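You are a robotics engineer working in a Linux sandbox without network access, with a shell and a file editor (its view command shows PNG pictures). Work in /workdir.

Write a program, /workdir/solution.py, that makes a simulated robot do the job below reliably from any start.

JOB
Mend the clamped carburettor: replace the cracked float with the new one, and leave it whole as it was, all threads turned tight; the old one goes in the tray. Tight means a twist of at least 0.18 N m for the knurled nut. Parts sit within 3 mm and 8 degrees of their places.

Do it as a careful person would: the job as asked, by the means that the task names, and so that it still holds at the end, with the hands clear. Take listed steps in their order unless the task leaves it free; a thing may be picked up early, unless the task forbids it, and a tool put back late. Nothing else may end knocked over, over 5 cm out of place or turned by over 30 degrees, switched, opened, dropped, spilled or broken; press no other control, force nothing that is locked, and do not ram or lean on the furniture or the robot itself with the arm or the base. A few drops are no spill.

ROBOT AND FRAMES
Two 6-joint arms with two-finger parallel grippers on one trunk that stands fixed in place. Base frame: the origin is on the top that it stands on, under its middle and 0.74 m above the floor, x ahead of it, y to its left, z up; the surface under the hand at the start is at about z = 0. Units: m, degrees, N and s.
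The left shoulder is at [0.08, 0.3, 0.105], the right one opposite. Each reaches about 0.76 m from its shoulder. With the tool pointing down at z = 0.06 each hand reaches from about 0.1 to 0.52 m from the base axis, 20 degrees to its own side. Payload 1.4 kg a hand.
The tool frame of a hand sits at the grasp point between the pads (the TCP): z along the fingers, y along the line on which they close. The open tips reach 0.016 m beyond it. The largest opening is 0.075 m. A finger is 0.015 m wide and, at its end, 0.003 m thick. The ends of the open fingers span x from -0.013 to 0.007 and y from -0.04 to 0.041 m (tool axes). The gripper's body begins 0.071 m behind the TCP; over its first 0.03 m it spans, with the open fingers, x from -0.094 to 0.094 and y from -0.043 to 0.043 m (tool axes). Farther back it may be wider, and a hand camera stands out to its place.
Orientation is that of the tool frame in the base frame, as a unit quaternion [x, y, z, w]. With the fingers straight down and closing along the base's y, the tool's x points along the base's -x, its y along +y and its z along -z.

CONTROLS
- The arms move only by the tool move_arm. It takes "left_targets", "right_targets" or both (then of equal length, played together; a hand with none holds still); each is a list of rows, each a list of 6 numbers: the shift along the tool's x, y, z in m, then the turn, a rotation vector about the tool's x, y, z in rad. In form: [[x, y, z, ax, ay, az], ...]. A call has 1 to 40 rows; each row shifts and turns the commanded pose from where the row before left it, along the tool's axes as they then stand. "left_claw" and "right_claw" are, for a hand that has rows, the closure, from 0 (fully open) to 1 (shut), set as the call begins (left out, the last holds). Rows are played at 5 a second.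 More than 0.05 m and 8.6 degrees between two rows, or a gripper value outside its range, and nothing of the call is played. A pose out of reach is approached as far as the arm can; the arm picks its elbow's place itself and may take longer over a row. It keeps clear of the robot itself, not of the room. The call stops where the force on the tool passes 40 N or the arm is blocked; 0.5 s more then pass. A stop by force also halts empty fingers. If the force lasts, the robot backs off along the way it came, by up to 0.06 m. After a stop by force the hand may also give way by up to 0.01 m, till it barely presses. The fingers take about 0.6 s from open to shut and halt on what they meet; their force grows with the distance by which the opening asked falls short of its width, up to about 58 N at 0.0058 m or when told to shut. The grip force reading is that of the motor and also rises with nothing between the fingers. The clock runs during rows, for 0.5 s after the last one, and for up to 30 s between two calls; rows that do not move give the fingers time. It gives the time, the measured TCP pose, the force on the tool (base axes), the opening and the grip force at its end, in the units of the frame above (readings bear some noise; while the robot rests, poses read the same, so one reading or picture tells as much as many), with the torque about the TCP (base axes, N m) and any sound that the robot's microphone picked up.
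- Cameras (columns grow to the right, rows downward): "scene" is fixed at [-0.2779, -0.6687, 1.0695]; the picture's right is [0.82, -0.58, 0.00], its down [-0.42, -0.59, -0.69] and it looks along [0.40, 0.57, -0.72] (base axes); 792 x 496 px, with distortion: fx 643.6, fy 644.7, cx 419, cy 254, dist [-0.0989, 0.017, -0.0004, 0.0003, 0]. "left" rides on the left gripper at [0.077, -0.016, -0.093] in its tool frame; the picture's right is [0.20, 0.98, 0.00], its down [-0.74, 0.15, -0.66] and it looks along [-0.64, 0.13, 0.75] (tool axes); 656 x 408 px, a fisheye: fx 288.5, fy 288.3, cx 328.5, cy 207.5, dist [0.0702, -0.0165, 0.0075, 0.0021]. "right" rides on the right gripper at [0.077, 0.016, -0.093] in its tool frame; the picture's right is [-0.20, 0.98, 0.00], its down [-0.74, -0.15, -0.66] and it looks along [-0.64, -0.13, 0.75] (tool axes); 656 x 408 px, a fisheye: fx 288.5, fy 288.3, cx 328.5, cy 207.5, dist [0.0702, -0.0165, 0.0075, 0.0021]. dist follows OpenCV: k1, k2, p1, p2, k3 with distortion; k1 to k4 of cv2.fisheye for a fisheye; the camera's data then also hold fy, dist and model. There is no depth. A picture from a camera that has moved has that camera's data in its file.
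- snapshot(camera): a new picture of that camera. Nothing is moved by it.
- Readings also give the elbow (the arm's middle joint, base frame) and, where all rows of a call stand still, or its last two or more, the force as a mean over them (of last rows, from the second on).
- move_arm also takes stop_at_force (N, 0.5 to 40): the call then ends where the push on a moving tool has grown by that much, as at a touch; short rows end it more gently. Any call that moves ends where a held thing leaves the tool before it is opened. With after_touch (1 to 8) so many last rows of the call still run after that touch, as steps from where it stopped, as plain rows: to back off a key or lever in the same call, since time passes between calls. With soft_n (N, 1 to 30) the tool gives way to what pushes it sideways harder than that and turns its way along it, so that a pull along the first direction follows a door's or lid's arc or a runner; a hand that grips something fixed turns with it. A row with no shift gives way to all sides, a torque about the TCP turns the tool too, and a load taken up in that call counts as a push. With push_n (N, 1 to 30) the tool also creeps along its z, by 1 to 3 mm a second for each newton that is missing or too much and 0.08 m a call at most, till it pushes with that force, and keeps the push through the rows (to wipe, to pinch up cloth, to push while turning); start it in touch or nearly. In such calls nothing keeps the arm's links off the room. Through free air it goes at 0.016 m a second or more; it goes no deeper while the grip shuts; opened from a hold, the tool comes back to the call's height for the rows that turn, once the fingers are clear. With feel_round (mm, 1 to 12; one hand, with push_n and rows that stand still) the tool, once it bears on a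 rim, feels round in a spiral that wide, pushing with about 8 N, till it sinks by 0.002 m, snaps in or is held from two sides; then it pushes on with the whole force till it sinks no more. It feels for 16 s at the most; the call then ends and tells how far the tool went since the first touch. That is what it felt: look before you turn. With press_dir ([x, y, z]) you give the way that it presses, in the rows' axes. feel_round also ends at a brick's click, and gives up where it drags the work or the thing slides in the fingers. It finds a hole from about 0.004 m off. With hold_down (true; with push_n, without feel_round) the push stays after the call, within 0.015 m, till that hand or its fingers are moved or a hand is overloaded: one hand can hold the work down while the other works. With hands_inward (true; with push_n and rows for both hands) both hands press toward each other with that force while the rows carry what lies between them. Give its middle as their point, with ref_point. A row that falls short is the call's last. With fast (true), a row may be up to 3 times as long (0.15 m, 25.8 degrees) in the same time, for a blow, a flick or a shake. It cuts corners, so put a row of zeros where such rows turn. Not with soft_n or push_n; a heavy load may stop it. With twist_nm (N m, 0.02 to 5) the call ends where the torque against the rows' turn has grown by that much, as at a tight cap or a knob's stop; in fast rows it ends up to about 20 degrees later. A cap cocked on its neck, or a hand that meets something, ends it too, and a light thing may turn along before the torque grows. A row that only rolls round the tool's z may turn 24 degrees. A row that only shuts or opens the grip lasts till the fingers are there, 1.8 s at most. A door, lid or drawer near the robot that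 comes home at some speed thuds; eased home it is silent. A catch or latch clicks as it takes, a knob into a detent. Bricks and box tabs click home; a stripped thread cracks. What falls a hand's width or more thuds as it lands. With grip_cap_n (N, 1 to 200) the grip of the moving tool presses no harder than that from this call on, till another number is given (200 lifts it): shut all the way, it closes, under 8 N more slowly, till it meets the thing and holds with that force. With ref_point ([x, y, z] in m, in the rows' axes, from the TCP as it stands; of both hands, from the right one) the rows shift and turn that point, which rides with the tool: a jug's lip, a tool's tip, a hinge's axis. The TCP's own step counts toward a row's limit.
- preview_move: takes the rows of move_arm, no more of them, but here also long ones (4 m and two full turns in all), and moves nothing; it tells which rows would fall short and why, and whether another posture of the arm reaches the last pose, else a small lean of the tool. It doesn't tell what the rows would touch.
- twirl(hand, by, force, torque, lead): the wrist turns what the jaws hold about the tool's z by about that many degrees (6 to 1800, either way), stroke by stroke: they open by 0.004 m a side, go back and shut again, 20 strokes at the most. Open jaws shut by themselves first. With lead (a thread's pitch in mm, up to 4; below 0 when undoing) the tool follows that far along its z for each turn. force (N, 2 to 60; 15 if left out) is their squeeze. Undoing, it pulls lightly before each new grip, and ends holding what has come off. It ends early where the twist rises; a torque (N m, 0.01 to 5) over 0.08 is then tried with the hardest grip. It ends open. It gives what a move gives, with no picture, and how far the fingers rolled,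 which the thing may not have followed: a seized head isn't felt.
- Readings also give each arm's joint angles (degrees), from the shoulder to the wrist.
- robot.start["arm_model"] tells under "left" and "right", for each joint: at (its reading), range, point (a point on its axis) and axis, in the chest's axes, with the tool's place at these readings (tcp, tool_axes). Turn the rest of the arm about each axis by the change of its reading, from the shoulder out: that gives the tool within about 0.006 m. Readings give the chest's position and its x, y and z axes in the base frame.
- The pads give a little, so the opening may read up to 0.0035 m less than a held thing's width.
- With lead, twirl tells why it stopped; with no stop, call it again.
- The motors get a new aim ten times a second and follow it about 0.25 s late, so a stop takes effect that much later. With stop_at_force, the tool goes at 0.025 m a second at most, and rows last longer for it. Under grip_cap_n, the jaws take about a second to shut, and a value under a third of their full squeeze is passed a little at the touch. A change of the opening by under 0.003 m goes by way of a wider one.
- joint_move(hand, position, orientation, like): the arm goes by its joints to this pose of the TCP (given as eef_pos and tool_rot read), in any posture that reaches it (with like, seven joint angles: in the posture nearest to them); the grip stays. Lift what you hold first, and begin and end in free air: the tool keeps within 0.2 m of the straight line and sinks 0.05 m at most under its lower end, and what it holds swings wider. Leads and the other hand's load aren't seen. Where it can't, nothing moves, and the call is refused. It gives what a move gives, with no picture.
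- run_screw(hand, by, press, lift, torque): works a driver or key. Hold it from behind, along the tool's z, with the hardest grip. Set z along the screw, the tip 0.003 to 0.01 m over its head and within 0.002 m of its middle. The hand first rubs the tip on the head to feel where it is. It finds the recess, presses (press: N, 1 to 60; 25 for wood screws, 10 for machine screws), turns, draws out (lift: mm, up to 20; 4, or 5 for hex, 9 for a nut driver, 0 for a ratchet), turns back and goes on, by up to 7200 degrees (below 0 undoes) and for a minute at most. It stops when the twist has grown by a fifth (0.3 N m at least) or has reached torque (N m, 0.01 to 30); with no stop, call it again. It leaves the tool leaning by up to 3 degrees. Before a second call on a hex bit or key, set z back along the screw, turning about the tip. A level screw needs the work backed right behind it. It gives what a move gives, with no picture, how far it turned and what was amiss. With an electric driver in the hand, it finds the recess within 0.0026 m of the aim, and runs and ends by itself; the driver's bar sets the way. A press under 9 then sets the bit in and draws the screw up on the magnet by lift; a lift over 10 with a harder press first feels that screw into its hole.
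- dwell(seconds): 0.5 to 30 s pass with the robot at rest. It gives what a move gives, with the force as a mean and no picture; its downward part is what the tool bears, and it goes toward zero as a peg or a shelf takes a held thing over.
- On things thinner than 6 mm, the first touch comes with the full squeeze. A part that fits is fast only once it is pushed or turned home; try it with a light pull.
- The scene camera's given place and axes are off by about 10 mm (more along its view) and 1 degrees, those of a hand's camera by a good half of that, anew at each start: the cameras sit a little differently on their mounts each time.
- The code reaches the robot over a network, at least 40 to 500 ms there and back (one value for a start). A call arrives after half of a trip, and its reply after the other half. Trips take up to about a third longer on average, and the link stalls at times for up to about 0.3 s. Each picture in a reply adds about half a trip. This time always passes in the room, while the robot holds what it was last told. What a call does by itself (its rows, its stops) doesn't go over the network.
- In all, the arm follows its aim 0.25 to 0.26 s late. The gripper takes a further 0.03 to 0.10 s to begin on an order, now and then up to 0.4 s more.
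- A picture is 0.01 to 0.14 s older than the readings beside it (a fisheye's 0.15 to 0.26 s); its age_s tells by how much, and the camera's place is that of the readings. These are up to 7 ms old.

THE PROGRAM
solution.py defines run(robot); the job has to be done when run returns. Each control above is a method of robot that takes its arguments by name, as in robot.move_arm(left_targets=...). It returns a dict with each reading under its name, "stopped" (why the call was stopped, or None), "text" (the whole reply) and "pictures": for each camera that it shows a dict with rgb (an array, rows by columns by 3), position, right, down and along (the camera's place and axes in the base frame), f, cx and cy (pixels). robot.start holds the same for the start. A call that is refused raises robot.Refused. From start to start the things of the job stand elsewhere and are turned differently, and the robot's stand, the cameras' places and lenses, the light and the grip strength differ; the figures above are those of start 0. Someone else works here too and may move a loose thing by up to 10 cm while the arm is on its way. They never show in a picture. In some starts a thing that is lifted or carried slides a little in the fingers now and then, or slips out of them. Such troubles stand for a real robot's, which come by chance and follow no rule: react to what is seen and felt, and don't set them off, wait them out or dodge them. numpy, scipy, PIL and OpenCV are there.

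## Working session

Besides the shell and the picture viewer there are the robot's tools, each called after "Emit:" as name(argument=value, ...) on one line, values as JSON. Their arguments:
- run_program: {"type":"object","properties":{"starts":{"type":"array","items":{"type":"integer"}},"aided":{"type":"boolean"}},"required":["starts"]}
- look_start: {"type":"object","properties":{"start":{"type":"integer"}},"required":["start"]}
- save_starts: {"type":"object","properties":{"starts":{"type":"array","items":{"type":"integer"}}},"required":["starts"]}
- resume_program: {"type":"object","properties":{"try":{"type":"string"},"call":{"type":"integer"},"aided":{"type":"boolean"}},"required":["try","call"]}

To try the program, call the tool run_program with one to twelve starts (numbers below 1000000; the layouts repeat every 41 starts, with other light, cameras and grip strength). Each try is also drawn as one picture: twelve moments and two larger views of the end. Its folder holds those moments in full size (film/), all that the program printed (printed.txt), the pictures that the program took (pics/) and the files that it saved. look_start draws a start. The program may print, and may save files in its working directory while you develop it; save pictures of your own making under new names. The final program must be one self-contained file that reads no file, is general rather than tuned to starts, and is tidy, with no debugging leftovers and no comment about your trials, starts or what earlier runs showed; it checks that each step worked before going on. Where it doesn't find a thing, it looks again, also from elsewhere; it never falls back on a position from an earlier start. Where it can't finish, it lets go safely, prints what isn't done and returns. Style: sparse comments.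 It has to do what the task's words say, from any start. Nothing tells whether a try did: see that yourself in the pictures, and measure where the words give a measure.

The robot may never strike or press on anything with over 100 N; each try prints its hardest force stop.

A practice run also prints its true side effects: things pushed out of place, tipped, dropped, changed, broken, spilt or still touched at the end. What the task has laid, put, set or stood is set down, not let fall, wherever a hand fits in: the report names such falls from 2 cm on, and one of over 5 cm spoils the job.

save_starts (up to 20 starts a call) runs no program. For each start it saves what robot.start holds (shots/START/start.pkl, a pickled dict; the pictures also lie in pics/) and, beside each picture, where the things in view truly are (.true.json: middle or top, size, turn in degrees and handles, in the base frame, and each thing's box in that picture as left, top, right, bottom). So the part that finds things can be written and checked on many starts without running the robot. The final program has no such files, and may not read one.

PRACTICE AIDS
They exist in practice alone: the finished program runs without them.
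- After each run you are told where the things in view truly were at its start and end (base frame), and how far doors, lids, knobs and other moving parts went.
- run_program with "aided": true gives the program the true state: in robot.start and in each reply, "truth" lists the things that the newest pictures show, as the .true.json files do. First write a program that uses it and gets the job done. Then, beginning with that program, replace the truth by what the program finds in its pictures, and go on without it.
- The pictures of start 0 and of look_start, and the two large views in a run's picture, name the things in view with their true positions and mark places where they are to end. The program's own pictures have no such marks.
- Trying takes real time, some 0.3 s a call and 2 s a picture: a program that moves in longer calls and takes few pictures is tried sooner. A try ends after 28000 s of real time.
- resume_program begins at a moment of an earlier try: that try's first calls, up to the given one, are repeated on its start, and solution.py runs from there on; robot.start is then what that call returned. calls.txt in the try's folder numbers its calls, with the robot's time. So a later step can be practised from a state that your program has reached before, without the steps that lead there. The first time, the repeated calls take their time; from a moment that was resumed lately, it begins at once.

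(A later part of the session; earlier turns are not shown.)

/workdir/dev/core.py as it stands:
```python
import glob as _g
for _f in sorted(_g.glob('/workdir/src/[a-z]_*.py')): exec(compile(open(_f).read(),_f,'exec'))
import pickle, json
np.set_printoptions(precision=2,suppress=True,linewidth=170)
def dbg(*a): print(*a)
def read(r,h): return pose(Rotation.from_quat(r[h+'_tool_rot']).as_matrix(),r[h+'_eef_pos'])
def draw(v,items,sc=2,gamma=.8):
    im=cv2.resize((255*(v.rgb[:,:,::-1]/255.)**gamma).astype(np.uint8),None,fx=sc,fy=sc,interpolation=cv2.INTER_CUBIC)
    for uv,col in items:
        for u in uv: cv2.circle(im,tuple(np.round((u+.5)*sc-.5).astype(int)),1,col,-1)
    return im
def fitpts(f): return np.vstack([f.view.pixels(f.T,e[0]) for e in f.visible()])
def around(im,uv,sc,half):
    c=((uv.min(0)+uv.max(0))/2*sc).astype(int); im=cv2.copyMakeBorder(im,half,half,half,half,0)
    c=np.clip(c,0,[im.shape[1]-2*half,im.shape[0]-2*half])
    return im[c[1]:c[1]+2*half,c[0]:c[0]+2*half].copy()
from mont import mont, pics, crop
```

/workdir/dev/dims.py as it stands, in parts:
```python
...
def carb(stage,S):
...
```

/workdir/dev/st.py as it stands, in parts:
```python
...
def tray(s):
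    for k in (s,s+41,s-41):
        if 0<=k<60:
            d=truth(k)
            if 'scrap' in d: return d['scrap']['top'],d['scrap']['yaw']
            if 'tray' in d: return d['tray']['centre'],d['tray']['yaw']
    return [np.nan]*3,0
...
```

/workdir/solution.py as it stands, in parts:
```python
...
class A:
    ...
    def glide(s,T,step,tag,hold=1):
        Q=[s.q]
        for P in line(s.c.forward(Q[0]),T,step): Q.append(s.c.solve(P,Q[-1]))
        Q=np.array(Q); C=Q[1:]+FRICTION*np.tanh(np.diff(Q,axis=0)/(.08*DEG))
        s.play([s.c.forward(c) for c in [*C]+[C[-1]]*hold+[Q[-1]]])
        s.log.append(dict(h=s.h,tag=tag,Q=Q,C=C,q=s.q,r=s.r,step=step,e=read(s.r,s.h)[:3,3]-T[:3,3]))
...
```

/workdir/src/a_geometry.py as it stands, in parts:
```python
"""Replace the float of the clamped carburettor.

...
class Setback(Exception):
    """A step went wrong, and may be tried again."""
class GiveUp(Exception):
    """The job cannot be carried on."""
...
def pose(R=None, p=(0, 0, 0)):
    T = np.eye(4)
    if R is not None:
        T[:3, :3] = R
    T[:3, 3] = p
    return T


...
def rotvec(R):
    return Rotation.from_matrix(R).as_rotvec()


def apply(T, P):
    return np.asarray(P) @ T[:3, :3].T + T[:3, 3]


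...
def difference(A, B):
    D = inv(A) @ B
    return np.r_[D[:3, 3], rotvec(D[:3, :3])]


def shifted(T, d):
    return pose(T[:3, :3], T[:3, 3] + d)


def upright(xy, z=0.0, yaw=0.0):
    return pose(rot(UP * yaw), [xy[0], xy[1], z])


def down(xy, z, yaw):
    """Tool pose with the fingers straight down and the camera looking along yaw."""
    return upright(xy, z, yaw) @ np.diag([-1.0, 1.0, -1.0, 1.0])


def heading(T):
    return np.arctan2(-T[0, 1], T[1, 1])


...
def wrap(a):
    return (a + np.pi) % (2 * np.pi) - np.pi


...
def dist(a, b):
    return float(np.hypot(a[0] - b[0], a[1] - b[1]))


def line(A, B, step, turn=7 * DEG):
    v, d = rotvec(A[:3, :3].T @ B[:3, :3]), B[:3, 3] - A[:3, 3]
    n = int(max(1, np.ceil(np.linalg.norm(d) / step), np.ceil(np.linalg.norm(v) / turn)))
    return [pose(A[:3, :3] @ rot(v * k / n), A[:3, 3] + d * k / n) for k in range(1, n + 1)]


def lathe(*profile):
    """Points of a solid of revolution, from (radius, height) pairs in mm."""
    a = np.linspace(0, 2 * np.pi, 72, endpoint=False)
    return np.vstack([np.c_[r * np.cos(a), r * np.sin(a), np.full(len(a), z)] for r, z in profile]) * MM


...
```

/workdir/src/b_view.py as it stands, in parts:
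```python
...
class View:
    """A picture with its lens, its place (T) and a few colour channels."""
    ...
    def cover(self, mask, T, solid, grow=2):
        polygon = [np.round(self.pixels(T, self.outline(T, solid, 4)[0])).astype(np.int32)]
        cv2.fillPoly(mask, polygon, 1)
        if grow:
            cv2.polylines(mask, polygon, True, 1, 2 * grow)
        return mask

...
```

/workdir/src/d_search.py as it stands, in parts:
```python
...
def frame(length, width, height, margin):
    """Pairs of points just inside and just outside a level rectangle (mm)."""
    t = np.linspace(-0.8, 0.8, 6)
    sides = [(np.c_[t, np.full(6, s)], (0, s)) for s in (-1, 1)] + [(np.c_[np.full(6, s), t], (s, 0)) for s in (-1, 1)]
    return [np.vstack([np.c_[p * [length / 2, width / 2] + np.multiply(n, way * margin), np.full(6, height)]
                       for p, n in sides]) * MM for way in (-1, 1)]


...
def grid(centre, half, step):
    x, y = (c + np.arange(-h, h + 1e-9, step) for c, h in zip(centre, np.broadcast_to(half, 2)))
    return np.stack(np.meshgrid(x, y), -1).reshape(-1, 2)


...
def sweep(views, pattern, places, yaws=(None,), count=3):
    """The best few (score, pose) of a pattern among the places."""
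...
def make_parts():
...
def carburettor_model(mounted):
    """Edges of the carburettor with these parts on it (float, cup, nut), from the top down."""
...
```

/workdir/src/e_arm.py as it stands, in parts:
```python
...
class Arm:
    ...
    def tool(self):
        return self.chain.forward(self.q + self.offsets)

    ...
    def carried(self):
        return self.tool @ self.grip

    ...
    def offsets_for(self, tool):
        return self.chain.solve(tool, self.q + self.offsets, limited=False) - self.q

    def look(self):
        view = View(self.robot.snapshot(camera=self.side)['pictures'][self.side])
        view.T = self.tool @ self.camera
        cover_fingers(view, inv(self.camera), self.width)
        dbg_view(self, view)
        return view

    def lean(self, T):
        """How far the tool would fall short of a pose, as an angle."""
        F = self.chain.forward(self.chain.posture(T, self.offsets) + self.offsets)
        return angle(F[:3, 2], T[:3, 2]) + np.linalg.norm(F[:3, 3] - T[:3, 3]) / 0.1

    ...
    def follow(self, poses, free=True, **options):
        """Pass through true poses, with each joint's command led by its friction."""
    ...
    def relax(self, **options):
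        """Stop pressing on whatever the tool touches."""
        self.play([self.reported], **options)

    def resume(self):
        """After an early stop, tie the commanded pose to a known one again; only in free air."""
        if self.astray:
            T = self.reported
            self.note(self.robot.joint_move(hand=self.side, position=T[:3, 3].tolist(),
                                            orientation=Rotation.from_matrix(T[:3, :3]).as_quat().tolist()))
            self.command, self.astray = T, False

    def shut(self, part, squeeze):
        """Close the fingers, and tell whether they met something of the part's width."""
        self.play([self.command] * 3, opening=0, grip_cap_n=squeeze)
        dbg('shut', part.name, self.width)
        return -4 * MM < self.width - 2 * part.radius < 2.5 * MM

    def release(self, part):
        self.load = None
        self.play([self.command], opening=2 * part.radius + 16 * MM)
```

```bash
cd /workdir; cat > src/f_bench.py <<'E'


# ---------------------------------------------------------------- the bench

HIGH = 0.15
# Points on the open gripper and its camera, in the tool frame.
HAND = np.vstack([np.linspace(np.multiply(a, [1, s, 1]), np.multiply(b, [1, s, 1]), 7) for s in (-1, 1) for a, b in (
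    ((-7, 41, 16), (-75, 55, -65)), ((7, 41, 16), (8, 62, -70)), ((-94, 0, -71), (-80, 60, -71)),
    ((8, 0, -80), (94, 0, -75)), ((94, 30, -75), (94, 30, -115)), ((-94, 0, -71), (-120, 0, -190)))]) * MM


class Bench:
    """Where things are known or thought to be, and how to move among them."""

    def __init__(self, robot):
        self.robot = robot
        self.arms = [Arm(robot, side) for side in ('left', 'right')]
        self.parts = self.nut, self.cup, self.old, self.new = make_parts()
        self.mounted = [self.old, self.cup, self.nut]
        self.carb = self.leaflet = self.tray = None
        self.scene_error = np.zeros(2)
        self.sighted = set()
        self.taken = []

    def gap(self, P, ignore=None):
        """Least distance of some points from the things that stand about."""
        drums = [((0, 0), 0.06, 0.12)] + [(arm.chain.base, 0.05, 0.2) for arm in self.arms]
        drums += [(p.place, p.radius, p.height) for p in self.parts if p.place is not None and p is not ignore]
        if self.tray is not None and ignore != 'tray':
            drums.append((self.tray[:2, 3], 0.07, 0.024))
        if self.carb is not None and ignore != 'carburettor':
            drums += [(self.carb[:2, 3], radius, top) for radius, top in ((0.075, 0.012), (0.05, 0.07), (0.028, 0.115))]
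        gap = min(np.maximum(np.linalg.norm(P[:, :2] - xy, axis=1) - radius, P[:, 2] - top).min()
                  for xy, radius, top in drums)
        if self.leaflet is not None:
            x, y, z = apply(inv(self.leaflet), P).T
            gap = min(gap, np.max([np.abs(x) - 0.21, (z - 0.008) / 2 - y * 0.866, -y, y - 0.19, z - 0.265], 0).min())
        return gap

    def stance(self, arm, xy, heights, ignore=None):
        """Cost and heading of the best way for this arm to work at a place; a cost under 4 is good."""
        options = []
        for turn in np.radians([0, 30, -30, 60, -60, 90, -90]):
            yaw = arm.chain.bearing(xy) + turn
            poses = [down(xy, z, yaw) for z in heights]
            gap = min(self.gap(apply(T, HAND), ignore) for T in poses)
            options.append((abs(turn) / 2 + arm.lean(poses[-1]) / DEG + max(0, 0.02 - gap) / 0.006, yaw))
        return min(options)

    def travel(self, arm, goal):
        """Rise, swing round the arm's base over everything but the leaflet, and come down."""
        for other in self.arms:
            if other is not arm and dist(other.tool[:3, 3], self.home(other)[:3, 3]) > 0.03:
                self.swing(other, self.home(other))
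        self.swing(arm, goal)

    def swing(self, arm, goal):
        if arm.astray:
            arm.glide(shifted(arm.tool, UP * max(0, min(0.03, HIGH - arm.tool[2, 3]))), free=False)
            arm.resume()
        chain, start = arm.chain, arm.tool
        ends = np.array([(dist(T[:3, 3], chain.base), chain.bearing(T[:3, 3]),
                          wrap(heading(T) - chain.bearing(T[:3, 3]))) for T in (start, goal)])
        change = np.abs(ends[1] - ends[0]) @ np.diag([1 / 0.03, 1 / (5.5 * DEG), 1 / (7 * DEG)])
        u = np.linspace(0, 1, int(np.ceil(max(change[0], change[1] + change[2]))) + 2)
        paths = []
        for tuck in (0, 0.04, 0.08):
            r, bearing, turn = (ends[0] + np.outer(u, ends[1] - ends[0])).T
            r = np.maximum(r - tuck * np.sin(np.pi * u), np.minimum(r, 0.16))
            path = [down(chain.base + a * np.array([np.cos(b), np.sin(b)]), max(HIGH, goal[2, 3]), b + c)
                    for a, b, c in zip(r, bearing, turn)]
            gap = min(self.gap(apply(T, HAND), 'carburettor') for T in path[1:])
            paths.append((min(gap, 0.02) - tuck / 20, path))
        path = max(paths, key=lambda p: p[0])[1]
        if dist(start[:3, 3], goal[:3, 3]) < 0.02:
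            path = [pose(T[:3, :3], np.r_[T[:2, 3], max(start[2, 3], goal[2, 3])]) for T in path]
        arm.follow(line(start, path[0], 0.02) + path[1:] + line(path[-1], goal, 0.02))

    def home(self, arm):
        out = np.sign(arm.chain.base[1]) * 40 * DEG
        return down(arm.chain.base + 0.16 * np.array([np.cos(out), np.sin(out)]), HIGH, out)

    def overview(self, picture):
        """Note the leaflet, the tray and the carburettor's likely places in a picture of the scene camera."""
        view = View(picture)
        view.T[:2, 3] -= self.scene_error
        (score, T), = sweep([view], LEAFLET_PATTERN, grid((0.33, 0.15), (0.13, 0.3), 0.01),
                            np.arange(-126, -53, 4) * DEG, 1)
        dbg('leaflet', score, T[:2, 3], heading(T) / DEG)
        if score > 0.3:
            self.leaflet = T
            view.cover(view.hidden, inv(view.T) @ T, LEAFLET, 0)
        plates = sweep([view], PLATE_PATTERN, grid(*BENCH, 0.008), np.arange(0, 180, 15) * DEG)
        (score, T), = sweep([view], TRAY_PATTERN, grid(*BENCH, 0.012), np.arange(0, 180, 20) * DEG, 1)
        dbg('tray', score, T[:2, 3], 'plates', [(round(s, 2), T[:2, 3]) for s, T in plates])
        if score > 0.4:
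            self.tray = T
        return view, [T for score, T in plates if score > 0.4]

    def fresh_overview(self):
        for arm in self.arms:
            if dist(arm.tool[:3, 3], self.home(arm)[:3, 3]) > 0.03:
                self.swing(arm, self.home(arm))
        return self.overview(self.robot.snapshot(camera='scene')['pictures']['scene'])

    def cover_fixtures(self, view, carb=True):
        if self.leaflet is not None:
            view.cover(view.hidden, inv(view.T) @ self.leaflet @ pose(None, [0, 0.015, 0]), LEAFLET, 0)
        if carb and self.carb is not None:
            for solid in (box(116, 96, 0, 8), lathe((30, 0), (30, 66), (26, 100), (13, 115))):
                view.cover(view.hidden, inv(view.T) @ self.carb, solid, 0)
        return view

    def vantage(self, arm, xy, back=0.03):
        """A pose from which the hand's camera has a good view round a place."""
        bearing = arm.chain.bearing(xy)
        reach = np.clip(dist(xy, arm.chain.base) - back, 0.15, 0.32)
        for r in np.arange(reach, 0.149, -0.02):
            T = down(arm.chain.base + r * np.array([np.cos(bearing), np.sin(bearing)]), HIGH, bearing)
            if self.gap(apply(T, HAND), 'carburettor') > 0.02:
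                break
        return T

    def nearest(self, xy):
        return min(self.arms, key=lambda arm: dist(xy, arm.chain.base))

    def lookouts(self, hints):
        """Hands and poses to look from: at the hinted places first, then all over the bench."""
        for xy in hints:
            yield self.nearest(xy), self.vantage(self.nearest(xy), xy)
        for radius in (0.16, 0.27):
            for arm in self.arms:
                for bearing in np.radians([-20, 25, 70]) * -np.sign(arm.chain.base[1]):
                    yield arm, self.vantage(arm, arm.chain.base + radius * np.array([np.cos(bearing), np.sin(bearing)]), 0)

    def fit_carb(self, view, guess, search=12):
        fit = Fit(view, carburettor_model(self.mounted), inv(view.T) @ guess, [0.01] * 3 + [3 * DEG] * 3, search)
        dbg('carb fit', len(self.mounted), round(fit.support, 2), np.array(fit.shares), fit.count)
        return fit if fit.support > 0.5 and fit.count > 80 else None

    def seek_carb(self, view, centre, half):
        for score, T in sweep([view], PLATE_PATTERN, grid(centre, half, 0.006), np.arange(0, 180, 7.5) * DEG, 2):
            dbg('plate', score, T[:2, 3], heading(T) / DEG)
            for guess in (T, T @ upright((0, 0), 0, np.pi / 2)) if score > 0.35 else ():
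                fit = self.fit_carb(view, guess, 20)
                fit = fit and self.fit_carb(view, view.T @ fit.T, 0)
                if fit and fit.shares[-1] > 0.6:
                    return fit

    def find_carb(self):
        self.overview(self.robot.start['pictures']['scene'])
        scene, hints = self.fresh_overview()
        for arm, T in self.lookouts([T[:2, 3] for T in hints]):
            self.travel(arm, T)
            fit = self.seek_carb(self.cover_fixtures(arm.look()), T[:2, 3], 0.16)
            if fit:
                break
        else:
            raise GiveUp('the carburettor is nowhere to be seen')
        seen = fit.view.T @ fit.T
        offsets = lambda x: arm.offsets_for(upright(x[:2], 0, x[2]) @ inv(fit.T) @ inv(arm.camera))
        x = least_squares(offsets, [*seen[:2, 3], heading(seen)], diff_step=1e-3, max_nfev=8).x
        self.carb, arm.offsets = upright(x[:2], 0, x[2]), offsets(x)
        self.sighted.add(arm.side)
        dbg('carb', x[:2], x[2] / DEG, arm.offsets / DEG)
        (score, T), = sweep([scene], PLATE_PATTERN, grid(x[:2], 0.07, 0.004), [x[2]], 1)
        if score > 0.6:
            self.scene_error = T[:2, 3] - x[:2]
            scene.T[:2, 3] -= self.scene_error
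            for thing in (self.leaflet, self.tray):
                if thing is not None:
                    thing[:2, 3] -= self.scene_error
        (score, T), = sweep([self.cover_fixtures(scene)], self.new.pattern, grid(*BENCH, 0.003), count=1)
        dbg('scene error', self.scene_error, 'new float', score, T[:2, 3])
        if score > 0.45:
            self.new.place = T[:2, 3]

    def sight(self, arm):
        """Look at the carburettor, and correct the arm's offsets by it."""
        view = arm.look()
        if arm.load:
            self.check_grip(arm, view)
        fit = self.fit_carb(view, self.carb) if arm.side in self.sighted else None
        fit = fit or self.seek_carb(view, self.carb[:2, 3], 0.04)
        if not fit:
            raise Setback('the carburettor does not look as it should')
        T = min((fit.T @ upright((0, 0), 0, turn) for turn in (0, np.pi)),
                key=lambda T: abs(wrap(heading(view.T @ T) - heading(self.carb))))
        before = arm.tool
        arm.offsets = arm.offsets_for(self.carb @ inv(T) @ inv(arm.camera))
        self.sighted.add(arm.side)
        view.T = arm.tool @ arm.camera
        dbg('sight', arm.side, 'moved', (arm.tool - before)[:3, 3] * 1000, 'offsets', arm.offsets / DEG)
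        return view

    def check_grip(self, arm, view):
        """Measure how the load sits in the fingers, and mask it in the view."""
        part = arm.load
        fit = Fit(view, part.model, inv(arm.camera) @ arm.grip, [4 * MM, 0.5 * MM, 4 * MM, 0.3 * DEG, DEG, 1e-4], 9)
        grip = arm.camera @ fit.T
        dbg('grip', part.name, np.array(fit.shares), grip[:3, 3] * 1000, difference(arm.grip, grip) * 1000)
        if fit.support > 0.35:
            arm.grip = grip
        view.cover(view.hidden, inv(arm.camera) @ arm.grip, part.solid, 3)

    def spot_part(self, view, part, centre, half):
        """True pose of a part that stands on the bench near a place, or None."""
        for score, T in sweep([view], part.pattern, grid(centre, half, 0.002)):
            if score < 0.4:
                break
            fit = Fit(view, part.model, inv(view.T) @ T, [0.02, 0.02, 0.004, 0.7 * DEG, 0.7 * DEG, 1e-4], 4)
            found = view.T @ fit.T
            dbg('spot', part.name, round(score, 2), np.array(fit.shares), fit.count, found[:3, 3] * 1000)
            if fit.support > 0.45 and abs(found[2, 3]) < 0.015:
                return found

    def seek(self, part):
        """Find a part again that is not where it was."""
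        hints, part.place = [] if part.place is None else [part.place], None
        scene = self.cover_fixtures(self.fresh_overview()[0])
        hints += [T[:2, 3] for score, T in sweep([scene], part.pattern, grid(*BENCH, 0.003), count=2) if score > 0.5]
        for arm, T in self.lookouts(hints):
            self.travel(arm, T)
            found = self.spot_part(self.cover_fixtures(arm.look()), part, T[:2, 3], 0.18)
            if found is not None:
                part.place = found[:2, 3]
                return
        raise GiveUp(f'the {part.name} is nowhere to be seen')

    def free_spot(self, part, arms):
        """A clear place on the bench, near the carburettor, that all these arms can work at."""
        spots = grid((0.2, 0), (0.1, 0.36), 0.02)
        reach = np.array([np.linalg.norm(spots - arm.chain.base, axis=1) for arm in arms])
        room = np.array([self.gap(np.array([[*xy, 0.0]]), part) for xy in spots]) - part.radius
        cost = np.linalg.norm(spots - self.carb[:2, 3], axis=1) / 0.1 + np.maximum(0.06 - room, 0) / 0.01
        cost += (np.maximum(reach - 0.34, 0) + np.maximum(0.17 - reach, 0)).sum(0) / 0.03
        cost += np.maximum(spots[:, 0] - 0.26, 0) / 0.04
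        for xy in self.taken:
            cost += 10 * (np.linalg.norm(spots - xy, axis=1) < 0.05)
        total = lambda i: cost[i] + sum(self.stance(arm, spots[i], (part.hold, 0.06), part)[0] for arm in arms)
        return spots[min(cost.argsort()[:8], key=total)]
E
cat > src/g_job.py <<'E'


# ---------------------------------------------------------------- the job

SQUEEZE = 20
STROKE = 190 * DEG
PITCH = 0.001


class Job(Bench):

    def holding(self, arm, xy, z, yaw):
        """Tool pose that puts the load's underside at a place."""
        return upright(xy, z, yaw) @ inv(arm.grip)

    def carb_stance(self, arm):
        return self.stance(arm, self.carb[:2, 3], (0.09, 0.138), 'carburettor')

    def carb_arms(self):
        """The arms that can work on the carburettor, the better one first."""
        ranked = sorted(self.arms, key=lambda a: self.carb_stance(a)[0] + 3 * dist(self.carb[:3, 3], a.chain.base))
        return ranked[:1] + [arm for arm in ranked[1:] if self.carb_stance(arm)[0] < 1.5]

    def table_arms(self, xy, part):
        costs = [(self.stance(arm, xy, (0.02, 0.055), part)[0], dist(xy, arm.chain.base), arm) for arm in self.arms]
        costs.sort(key=lambda c: c[0] + 10 * c[1])
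        return [costs[0][2]] + [arm for cost, _, arm in costs[1:] if cost < 2]

    def grasp(self, arm, part, where, yaw):
        """Come down over a part that stands at a true pose, and close on it."""
        goal = down(where[:2, 3], where[2, 3] + part.hold, yaw)
        above = shifted(goal, UP * (part.height - part.hold + TIP + 4 * MM))
        arm.follow(line(arm.tool, above, 0.012) + line(above, goal, 6 * MM), opening=2 * part.radius + 0.028)
        dbg('grasp', part.name, 'miss', (arm.tool - goal)[:3, 3] * 1000)
        if arm.tool[2, 3] - goal[2, 3] > 7 * MM or not arm.shut(part, SQUEEZE):
            arm.release(part)
            arm.glide(shifted(above, UP * 0.015), 0.012, free=False)
            raise Setback(f'the fingers missed the {part.name}')
        grip = inv(arm.tool) @ upright(where[:2, 3], where[2, 3], yaw)
        grip[:3, :3] = rot([0, rotvec(grip[:3, :3] @ np.diag([-1.0, 1, -1]))[1], 0]) @ np.diag([-1.0, 1, -1])
        grip[1, 3] = 0
        arm.load, arm.grip = part, grip

    def take_off(self, arm, part):
        xy, yaw = self.carb[:2, 3], self.carb_stance(arm)[1]
        self.travel(arm, down(xy, 0.145, yaw))
        self.sight(arm)
        self.grasp(arm, part, upright(xy, part.seat), yaw)
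        self.mounted.pop()
        arm.glide(self.holding(arm, xy, STUD_TOP + 0.012, yaw), 5 * MM)
        self.sight(arm)

    def pick(self, arm, part):
        if arm.side not in self.sighted:
            self.travel(arm, self.vantage(arm, self.carb[:2, 3]))
            self.sight(arm)
        self.travel(arm, self.vantage(arm, part.place, 0))
        found = self.spot_part(self.cover_fixtures(arm.look()), part, part.place, 0.13)
        if found is None:
            self.seek(part)
            raise Setback(f'the {part.name} was not where it had been')
        part.place = found[:2, 3]
        if arm not in self.table_arms(part.place, part):
            raise Setback(f'the {part.name} is out of this hand\'s reach')
        yaw = self.stance(arm, part.place, (0.02, 0.055), part)[1]
        self.travel(arm, down(part.place, part.height + TIP + 0.025, yaw))
        found = self.spot_part(arm.look(), part, part.place, 0.02)
        if found is None:
            raise Setback(f'the {part.name} has been moved')
        self.grasp(arm, part, found, yaw)
        part.place = None

    def lower(self, arm, xy, floor, yaw):
        """Lower the load till it stands; False if something holds it up well above the floor."""
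        poses = line(arm.tool, self.holding(arm, xy, floor + 0.012, yaw), 0.015)
        for depth in (-5 * MM, -13 * MM, -21 * MM):
            goal = self.holding(arm, xy, floor + depth, yaw)
            arm.follow(poses + line(poses[-1] if poses else arm.tool, goal, 3 * MM), free=False)
            height, poses = arm.carried[2, 3] - floor, []
            dbg('lower', depth, 'height', height * 1000, arm.force)
            if height - depth > 4 * MM:
                break
        arm.relax()
        return height < 9 * MM

    def park(self, arm, arms):
        """Set the load down on the bench, where these arms can reach it."""
        part = arm.load
        xy = self.free_spot(part, arms)
        yaw = self.stance(arm, xy, (part.hold, 0.06), part)[1]
        dbg('park', part.name, xy, yaw / DEG)
        self.travel(arm, down(xy, HIGH, yaw))
        self.check_grip(arm, arm.look())
        if not self.lower(arm, xy, 0, yaw):
            self.taken.append(xy)
            raise Setback(f'something lies where the {part.name} was to stand')
        part.place = arm.carried[:2, 3]
        arm.release(part)

    def obtain(self, part, arms):
        """Get a part into the hand of one of these arms, passing it over the bench if need be."""
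        while True:
            arm = next((arm for arm in self.arms if arm.load is part), None)
            if arm in arms:
                return arm
            if arm:
                self.park(arm, [arm, arms[0]])
                continue
            if part.place is None and part not in self.mounted:
                self.seek(part)
            able = self.carb_arms() if part in self.mounted else self.table_arms(part.place, part)
            arm = next((arm for arm in able if arm in arms), able[0])
            (self.take_off if part in self.mounted else self.pick)(arm, part)

    def arc(self, start, end, z0, z1, step=7.5 * DEG):
        n = int(np.ceil(abs(end - start) / step)) or 1
        return [down(self.carb[:2, 3], z0 + (z1 - z0) * k / n, start + (end - start) * k / n) for k in range(1, n + 1)]

    def regrip(self, arm, yaw, bottom):
        """Let go of the nut, turn the hand back to a heading, and close on the nut again."""
        nut, z = self.nut, bottom + self.nut.hold
        now = yaw + wrap(heading(arm.tool) - arm.chain.bearing(self.carb[:3, 3])) - wrap(yaw - arm.chain.bearing(self.carb[:3, 3]))
        arm.load = None
        back = self.arc(now, yaw, z + 5 * MM, z + 5 * MM, 8 * DEG)
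        arm.follow([arm.tool] + back + line(back[-1], down(self.carb[:2, 3], z, yaw), 2.5 * MM), opening=0.044)
        if not arm.shut(nut, SQUEEZE):
            arm.release(nut)
            raise Setback('the fingers missed the nut')

    def unscrew(self):
        nut, arm, xy = self.nut, self.carb_arms()[0], self.carb[:2, 3]
        if nut in self.mounted:
            first, last = arm.chain.bearing(xy) + np.array([-0.5, 0.5]) * STROKE
            self.travel(arm, down(xy, 0.145, first))
            self.sight(arm)
            arm.glide(down(xy, nut.seat + nut.hold + 0.006, first), opening=0.044)
            bottom = nut.seat
            for stroke in range(24):
                self.regrip(arm, first, bottom)
                z = arm.tool[2, 3]
                turn = self.arc(first, last, z, z + PITCH / 2)
                arm.follow(turn + line(turn[-1], shifted(turn[-1], UP * 0.012), 4 * MM), free=False)
                dbg('stroke', stroke, 'z', z * 1000, 'rise', (arm.tool[2, 3] - z) * 1000, arm.force, arm.torque, (arm.tool[:2, 3] - xy) * 1000)
                if arm.tool[2, 3] - z > 6 * MM:
                    break
                bottom = min(bottom + PITCH * STROKE / (2 * np.pi), STUD_TOP)
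            else:
                raise GiveUp('the nut does not come off')
            self.mounted.pop()
            arm.load, arm.grip = nut, pose(np.diag([-1.0, 1, -1]), UP * (z - bottom))
            arm.glide(down(xy, 0.145, last))
            self.sight(arm)
        self.park(self.obtain(nut, [arm]), [arm])

    def lift_cup(self):
        arms = self.carb_arms()[:1]
        self.park(self.obtain(self.cup, arms), arms)

    def find_tray(self, arm):
        view = arm.look()
        if arm.load:
            self.check_grip(arm, view)
        for score, T in sweep([view], TRAY_PATTERN, grid(self.tray[:2, 3], 0.14, 0.008), np.arange(0, 180, 12) * DEG, 2):
            fit = Fit(view, tray_model, inv(view.T) @ T, [0.02, 0.02, 0.005, DEG, DEG, 10 * DEG], 15, (8, 6, 4, 3, 2))
            found = view.T @ fit.T
            dbg('tray', score, fit.support, fit.count, found[:3, 3] * 1000)
            if score > 0.35 and fit.support > 0.3:
                self.tray = upright(found[:2, 3], 0, heading(found))
                return True
        return False

    def scrap(self):
        if self.tray is None:
            self.fresh_overview()
        arm = self.obtain(self.old, self.table_arms(self.tray[:2, 3], 'tray'))
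        self.travel(arm, self.vantage(arm, self.tray[:2, 3], -0.02))
        if not self.find_tray(arm):
            raise Setback('the tray was not where it had been')
        xy = self.tray[:2, 3]
        yaw = self.stance(arm, xy, (0.025, 0.06), 'tray')[1]
        self.travel(arm, down(xy, 0.09, yaw))
        if not self.find_tray(arm) or dist(xy, self.tray[:3, 3]) > 0.02:
            raise Setback('the tray has been moved')
        if not self.lower(arm, self.tray[:2, 3], TRAY_FLOOR, yaw):
            raise Setback('the float does not go into the tray')
        arm.release(self.old)
        arm.glide(down(xy, 0.1, yaw), 0.015)
        arm.look()

    def align(self, arm, xy, z, yaw):
        """Bring the load over a point from a little higher up, till it is there within a hair."""
        aim = np.array(xy)
        for attempt in range(4):
            high = self.holding(arm, aim, z + 8 * MM, yaw)
            arm.follow(line(arm.tool, high, 4 * MM) + line(high, self.holding(arm, aim, z, yaw), 2.7 * MM))
            miss = arm.carried[:2, 3] - xy
            dbg('align', miss * 1000, (arm.carried[2, 3] - z) * 1000)
            if np.linalg.norm(miss) < 0.7 * MM:
                break
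            aim -= 0.7 * miss
        return aim

    def put_on(self, part, entry):
        arm = self.obtain(part, self.carb_arms())
        xy, yaw = self.carb[:2, 3], self.carb_stance(arm)[1]
        self.travel(arm, self.holding(arm, xy, STUD_TOP + 0.014, yaw))
        self.sight(arm)
        if entry < STUD_TOP - 0.01:
            arm.glide(self.holding(arm, xy, entry + 0.018, yaw))
            self.sight(arm)
        for attempt in range(5):
            aim = self.align(arm, xy, entry + 4 * MM, yaw)
            arm.glide(self.holding(arm, aim, entry - 9 * MM, yaw), 2.5 * MM, free=False)
            dbg('entry', (arm.carried[:3, 3] - [*xy, 0]) * 1000, arm.force)
            if arm.carried[2, 3] < entry - 4 * MM:
                break
            self.sight(arm)
        else:
            raise Setback(f'the {part.name} does not go over the stud')
        arm.glide(self.holding(arm, xy, part.seat - 6 * MM, yaw), 4 * MM, free=False)
        dbg('seat', (arm.carried[:3, 3] - [*xy, 0]) * 1000, arm.force)
        arm.relax()
        arm.release(part)
        self.mounted.append(part)
        arm.glide(down(xy, 0.145, yaw), 0.012)
        self.sight(arm)

    def fit_float(self):
        self.put_on(self.new, STUD_TOP)

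    def fit_cup(self):
        self.put_on(self.cup, STUD_TOP - 0.0325)

    def fetch_nut(self):
        self.obtain(self.nut, self.carb_arms()[:1])


STEPS = [('find the carburettor', Job.find_carb), ('unscrew the nut', Job.unscrew), ('lift off the cup', Job.lift_cup),
         ('put the cracked float in the tray', Job.scrap), ('fit the new float', Job.fit_float),
         ('fit the cup', Job.fit_cup), ('fetch the nut', Job.fetch_nut)]


def attempt(job, step):
    for _ in range(8):
        try:
            return step(job)
        except Setback as setback:
            print(f'Trying again: {setback}.')
    raise GiveUp('too many tries went wrong')


def run(robot):
    job = Job(robot)
    for done, (_, step) in enumerate(STEPS):
        try:
            attempt(job, step)
        except (GiveUp, robot.Refused) as reason:
            print(f'Stopped: {reason}. Not done: ' + '; '.join(name for name, _ in STEPS[done:]) + '.')
            return
    print('Done.')
E
cat > dev/harness.py <<'E'
"""Development wrapper: logging, checkpoints."""
import sys, pickle, glob, os, time, traceback
sys.path.insert(0,'/workdir/dev')
import numpy as np
np.set_printoptions(precision=2,suppress=True,linewidth=170)
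import built as B
KNOWN=('time_s','left_','right_','chest','stopped','text','pictures','truth')
class Proxy:
    def __init__(s,robot,n=0):
        s.robot,s.start,s.Refused,s.n,s.t,s.truth,s.log=robot,robot.start,robot.Refused,n,robot.start.get('time_s',0),robot.start.get('truth'),[]
    def __getattr__(s,name):
        f=getattr(s.robot,name)
        def call(**kw):
            r=f(**kw); s.n+=1; s.t=r.get('time_s',s.t)
            if r.get('pictures'):
                s.picture=list(r['pictures'].values())[0]; s.truth=r.get('truth')
                if kw.get('camera')=='scene': s.log.append(dict(kind='scene',n=s.n,picture=s.picture,truth=s.truth))
            odd={k:v for k,v in r.items() if not k.startswith(KNOWN)}
            if odd or r.get('stopped'): B.dbg('REPLY',name,r.get('stopped'),odd)
            return r
        return call
def setup(proxy,state):
    def dbg(*a): print('[%d %.0f]'%(proxy.n,proxy.t),*[round(float(x),3) if isinstance(x,(float,np.floating)) else x for x in a])
    def dbg_view(arm,view):
        job=state['job']; fr=sys._getframe(2)
        proxy.log.append(dict(kind='hand',n=proxy.n,caller=fr.f_code.co_name,caller2=fr.f_back.f_code.co_name,picture=proxy.picture,truth=proxy.truth,side=arm.side,tool=arm.tool,camera=arm.camera,width=arm.width,q=arm.q,offsets=arm.offsets,
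            load=arm.load and arm.load.name,grip=arm.grip,carb=job.carb,leaflet=job.leaflet,mounted=[p.name for p in job.mounted],part=getattr(fr.f_locals.get('part'),'name',None),places={p.name:p.place for p in job.parts}))
        if proxy.truth: dbg('  truth',' '.join('%s%s%s'%(t['name'].split()[0][:5],np.round(np.array(t['centre'][:2]+t['foot_top_z'][:1])*1000).astype(int).tolist(),'T%d'%t['tilt'] if t['tilt']>1 else '') for t in proxy.truth if t['name'] in ('knurled nut','float cup','cracked float','new float','tray')))
    B.dbg,B.dbg_view=dbg,dbg_view
def save(job,proxy,k):
    job.robot=None
    for a in job.arms: a.robot=None
    pickle.dump((job,proxy.n,k),open(f'ck{k}.pkl','wb'))
    job.robot=proxy
    for a in job.arms: a.robot=proxy
    print('== checkpoint',k,'call',proxy.n,'t',proxy.t)
def run(robot,ck=None,extra=None,stop=99):
    state={}; proxy=Proxy(robot); setup(proxy,state); t0=time.time()
    try:
        if ck:
            job,proxy.n,first=pickle.load(open(glob.glob(f'/workdir/runs/{ck[0]}*/ck{ck[1]}.pkl')[0],'rb')); job.robot=proxy
            for a in job.arms: a.robot=proxy
            for p,f in zip(job.parts,B.make_parts()): f.place=p.place; p.__dict__.update(f.__dict__)
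        else: job,first=B.Job(proxy),0
        state['job']=job
        for k in range(first,min(stop,len(B.STEPS))):
            print('=====',B.STEPS[k][0]); B.attempt(job,B.STEPS[k][1]); save(job,proxy,k+1)
        if extra: extra(job,proxy)
        print('FINISHED')
    except (B.GiveUp,B.Setback) as e: print('GAVE UP',e)
    except Exception: print(traceback.format_exc())
    finally:
        for e in proxy.log: e['picture']=dict(e['picture'],rgb=B.cv2.imencode('.png',np.ascontiguousarray(e['picture']['rgb']))[1])
        pickle.dump(proxy.log,open('log.pkl','wb')); print('real',time.time()-t0,'robot',proxy.t)
E
cat > dev/build.sh <<'E'
#!/bin/bash
# build.sh 'args of harness.run' : development solution.py
cd /workdir; cat src/[a-z]_*.py > dev/built.py
printf 'import sys\nsys.path.insert(0, "/workdir/dev")\nimport harness\n%s\ndef run(robot):\n    harness.run(robot%s)\n' "$2" "$1" > solution.py
python -c "import ast;ast.parse(open('dev/built.py').read())"
E
chmod +x dev/build.sh; dev/build.sh; cat solution.py
```

```text
import sys
sys.path.insert(0, "/workdir/dev")
import harness

def run(robot):
    harness.run(robot)
```

Emit:
run_program(starts=[0], aided=true)

```text
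start 0: the program ran to its end; ended at 490 s after 147 calls; force stops 0; side effects: cf nut is still touched; picture: runs/012_start0/film.png
truly, at the start (base frame, m): clamped carburettor middle [0.172, 0.03, 0.053], turned -94.0 degrees; new float middle [0.234, 0.359, 0.011], turned -141.0 degrees; float cup middle [0.172, 0.03, 0.083], turned -94.0 degrees; knurled nut middle [0.172, 0.03, 0.107], turned -94.0 degrees; scrap top [0.216, -0.15, 0.004], turned -100.0 degrees; idle screw middle [0.483, -0.252, 0.079], turned to 180.0 degrees (shut 0.0, open 540.0); choke knob middle [0.448, -0.218, 0.054], slid to 0.0 (shut 0.0, open 0.013); carburettor leaflet middle [0.417, 0.315, 0.133], turned -83.0 degrees; throttle lever middle [0.47, -0.243, 0.047], turned to -0.0 degrees (shut 0.0, open 75.0); stripped carburettor middle [0.493, -0.208, 0.046], turned -70.0 degrees; oily cotton waste middle [0.367, -0.134, 0.016]; float pin middle [0.553, -0.324, 0.001], turned -37.0 degrees; jet needle middle [0.57, -0.289, 0.001], turned -44.0 degrees; big screwdriver middle [0.307, -0.361, 0.013], turned 33.0 degrees; fallen leaf middle [0.484, -0.452, 0.001], turned -120.0 degrees; float bowl middle [0.572, -0.396, 0.02], turned -48.0 degrees
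truly, at the end (base frame, m): clamped carburettor middle [0.172, 0.03, 0.053], turned -94.0 degrees; float cup middle [0.172, 0.03, 0.083], turned -94.0 degrees; knurled nut middle [0.244, 0.156, 0.008], turned -64.0 degrees; cracked float middle [0.214, -0.15, 0.015], turned -122.0 degrees; scrap top [0.216, -0.15, 0.004], turned -100.0 degrees; big screwdriver middle [0.307, -0.361, 0.013], turned 33.0 degrees; carburettor leaflet middle [0.417, 0.315, 0.133], turned -83.0 degrees; tray middle [0.216, -0.15, 0.012], turned -100.0 degrees; oily cotton waste middle [0.367, -0.134, 0.016]; choke knob middle [0.448, -0.218, 0.054], slid to 0.0 (shut 0.0, open 0.013); fallen leaf middle [0.484, -0.452, 0.001], turned -120.0 degrees; idle screw middle [0.483, -0.252, 0.079], turned to 180.0 degrees (shut 0.0, open 540.0); throttle lever middle [0.47, -0.243, 0.047], turned to -0.0 degrees (shut 0.0, open 75.0); pilot jet middle [0.495, -0.215, 0.083], turned -70.0 degrees; plunger nut middle [0.528, -0.064, 0.006], turned -125.0 degrees; bowl screw middle [0.51, -0.089, 0.003], turned 72.0 degrees
truly, parts that move: idle screw turns from 0 (shut) to 540 (open) degrees: 180 at the start, 180 to 180 on the way, 180 at the end; choke knob slides from 0 (shut) to 13 (open) mm: 0 at the start, 0 to 0 on the way, 0 at the end; throttle lever turns from 0 (shut) to 75 (open) degrees: -0 at the start, -0 to -0 on the way, -0 at the end
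  truth new[173, 31, 66] float[170, 30, 94] knurl[245, 158, 0] crack[214, -150, 4] tray[216, -150, 0]
[133 462] grip cup [0.76 0.96] [-0.74  0.13 23.49] [-0.01 -0.07  0.02 -0.16 -0.03 -0.  ]
[133 462] carb fit 1 1.0 [0. 1. 1.] 253
[133 462] sight left moved [ 0.28 -0.03 -0.28] offsets [ 0.18 -0.17  1.21  0.79 -1.31 -0.19]
[134 465] REPLY move_arm None {"left joints allow a turn about the tool's z of": [120.0, -120.0]}
[134 465] align [-1.4  -0.98] -2.417
[135 468] REPLY move_arm None {"left joints allow a turn about the tool's z of": [120.0, -120.0]}
[135 468] align [-0.38 -0.19] -1.026
[136 470] REPLY move_arm None {"left joints allow a turn about the tool's z of": [120.0, -120.0]}
[136 470] entry [-0.38 -1.5  65.03] [ 0.5  1.1 -0.7]
[137 472] REPLY move_arm None {"left joints allow a turn about the tool's z of": [120.0, -120.0]}
[137 472] seat [-0.81 -2.11 63.64] [0.5 0.  3.3]
[138 473] REPLY move_arm None {"left joints allow a turn about the tool's z of": [120.0, -120.0]}
[139 474] REPLY move_arm None {"left joints allow a turn about the tool's z of": [120.0, -120.0]}
[140 476] REPLY move_arm None {"left joints allow a turn about the tool's z of": [120.0, -120.0]}
[141 476] REPLY snapshot None {'taken': ''}
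[141 476]   truth new[172, 31, 66] float[172, 30, 66] knurl[245, 158, 0] crack[214, -150, 4] tray[216, -150, 0]
[141 476] carb fit 2 0.96 [0.88 0.94 1.  ] 355
[141 476] sight left moved [ 1.11 -0.39  0.18] offsets [-0.08 -0.12  1.08  0.73 -1.47 -0.17]
== checkpoint 6 call 141 t 476.3
===== fetch the nut
[142 480] REPLY move_arm None {"left joints allow a turn about the tool's z of": [120.0, -120.0]}
[143 480] REPLY snapshot None {'taken': ''}
[143 480]   truth new[172, 31, 66] float[172, 30, 66] knurl[245, 158, 0] crack[214, -150, 4] tray[216, -150, 0]
[143 480] spot nut 0.89 [0.64] 53 [239.33 158.41  -4.17]
[144 484] REPLY move_arm None {"left joints allow a turn about the tool's z of": [120.0, -120.0]}
[145 484] REPLY snapshot None {'taken': ''}
[145 484]   truth new[172, 31, 66] float[172, 30, 66] knurl[245, 158, 0] crack[214, -150, 4] tray[216, -150, 0]
[145 484] spot nut 0.91 [0.94] 83 [237.01 158.12  -1.88]
[146 487] REPLY move_arm None {"left joints allow a turn about the tool's z of": [120.0, -120.0]}
[146 487] grasp nut miss [-1.2  -2.19  0.92]
[147 490] REPLY move_arm None {"left joints allow a turn about the tool's z of": [120.0, -120.0]}
[147 490] shut nut 0.025
== checkpoint 7 call 147 t 490.3
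FINISHED
real 667.3717391490936 robot 490.3
```

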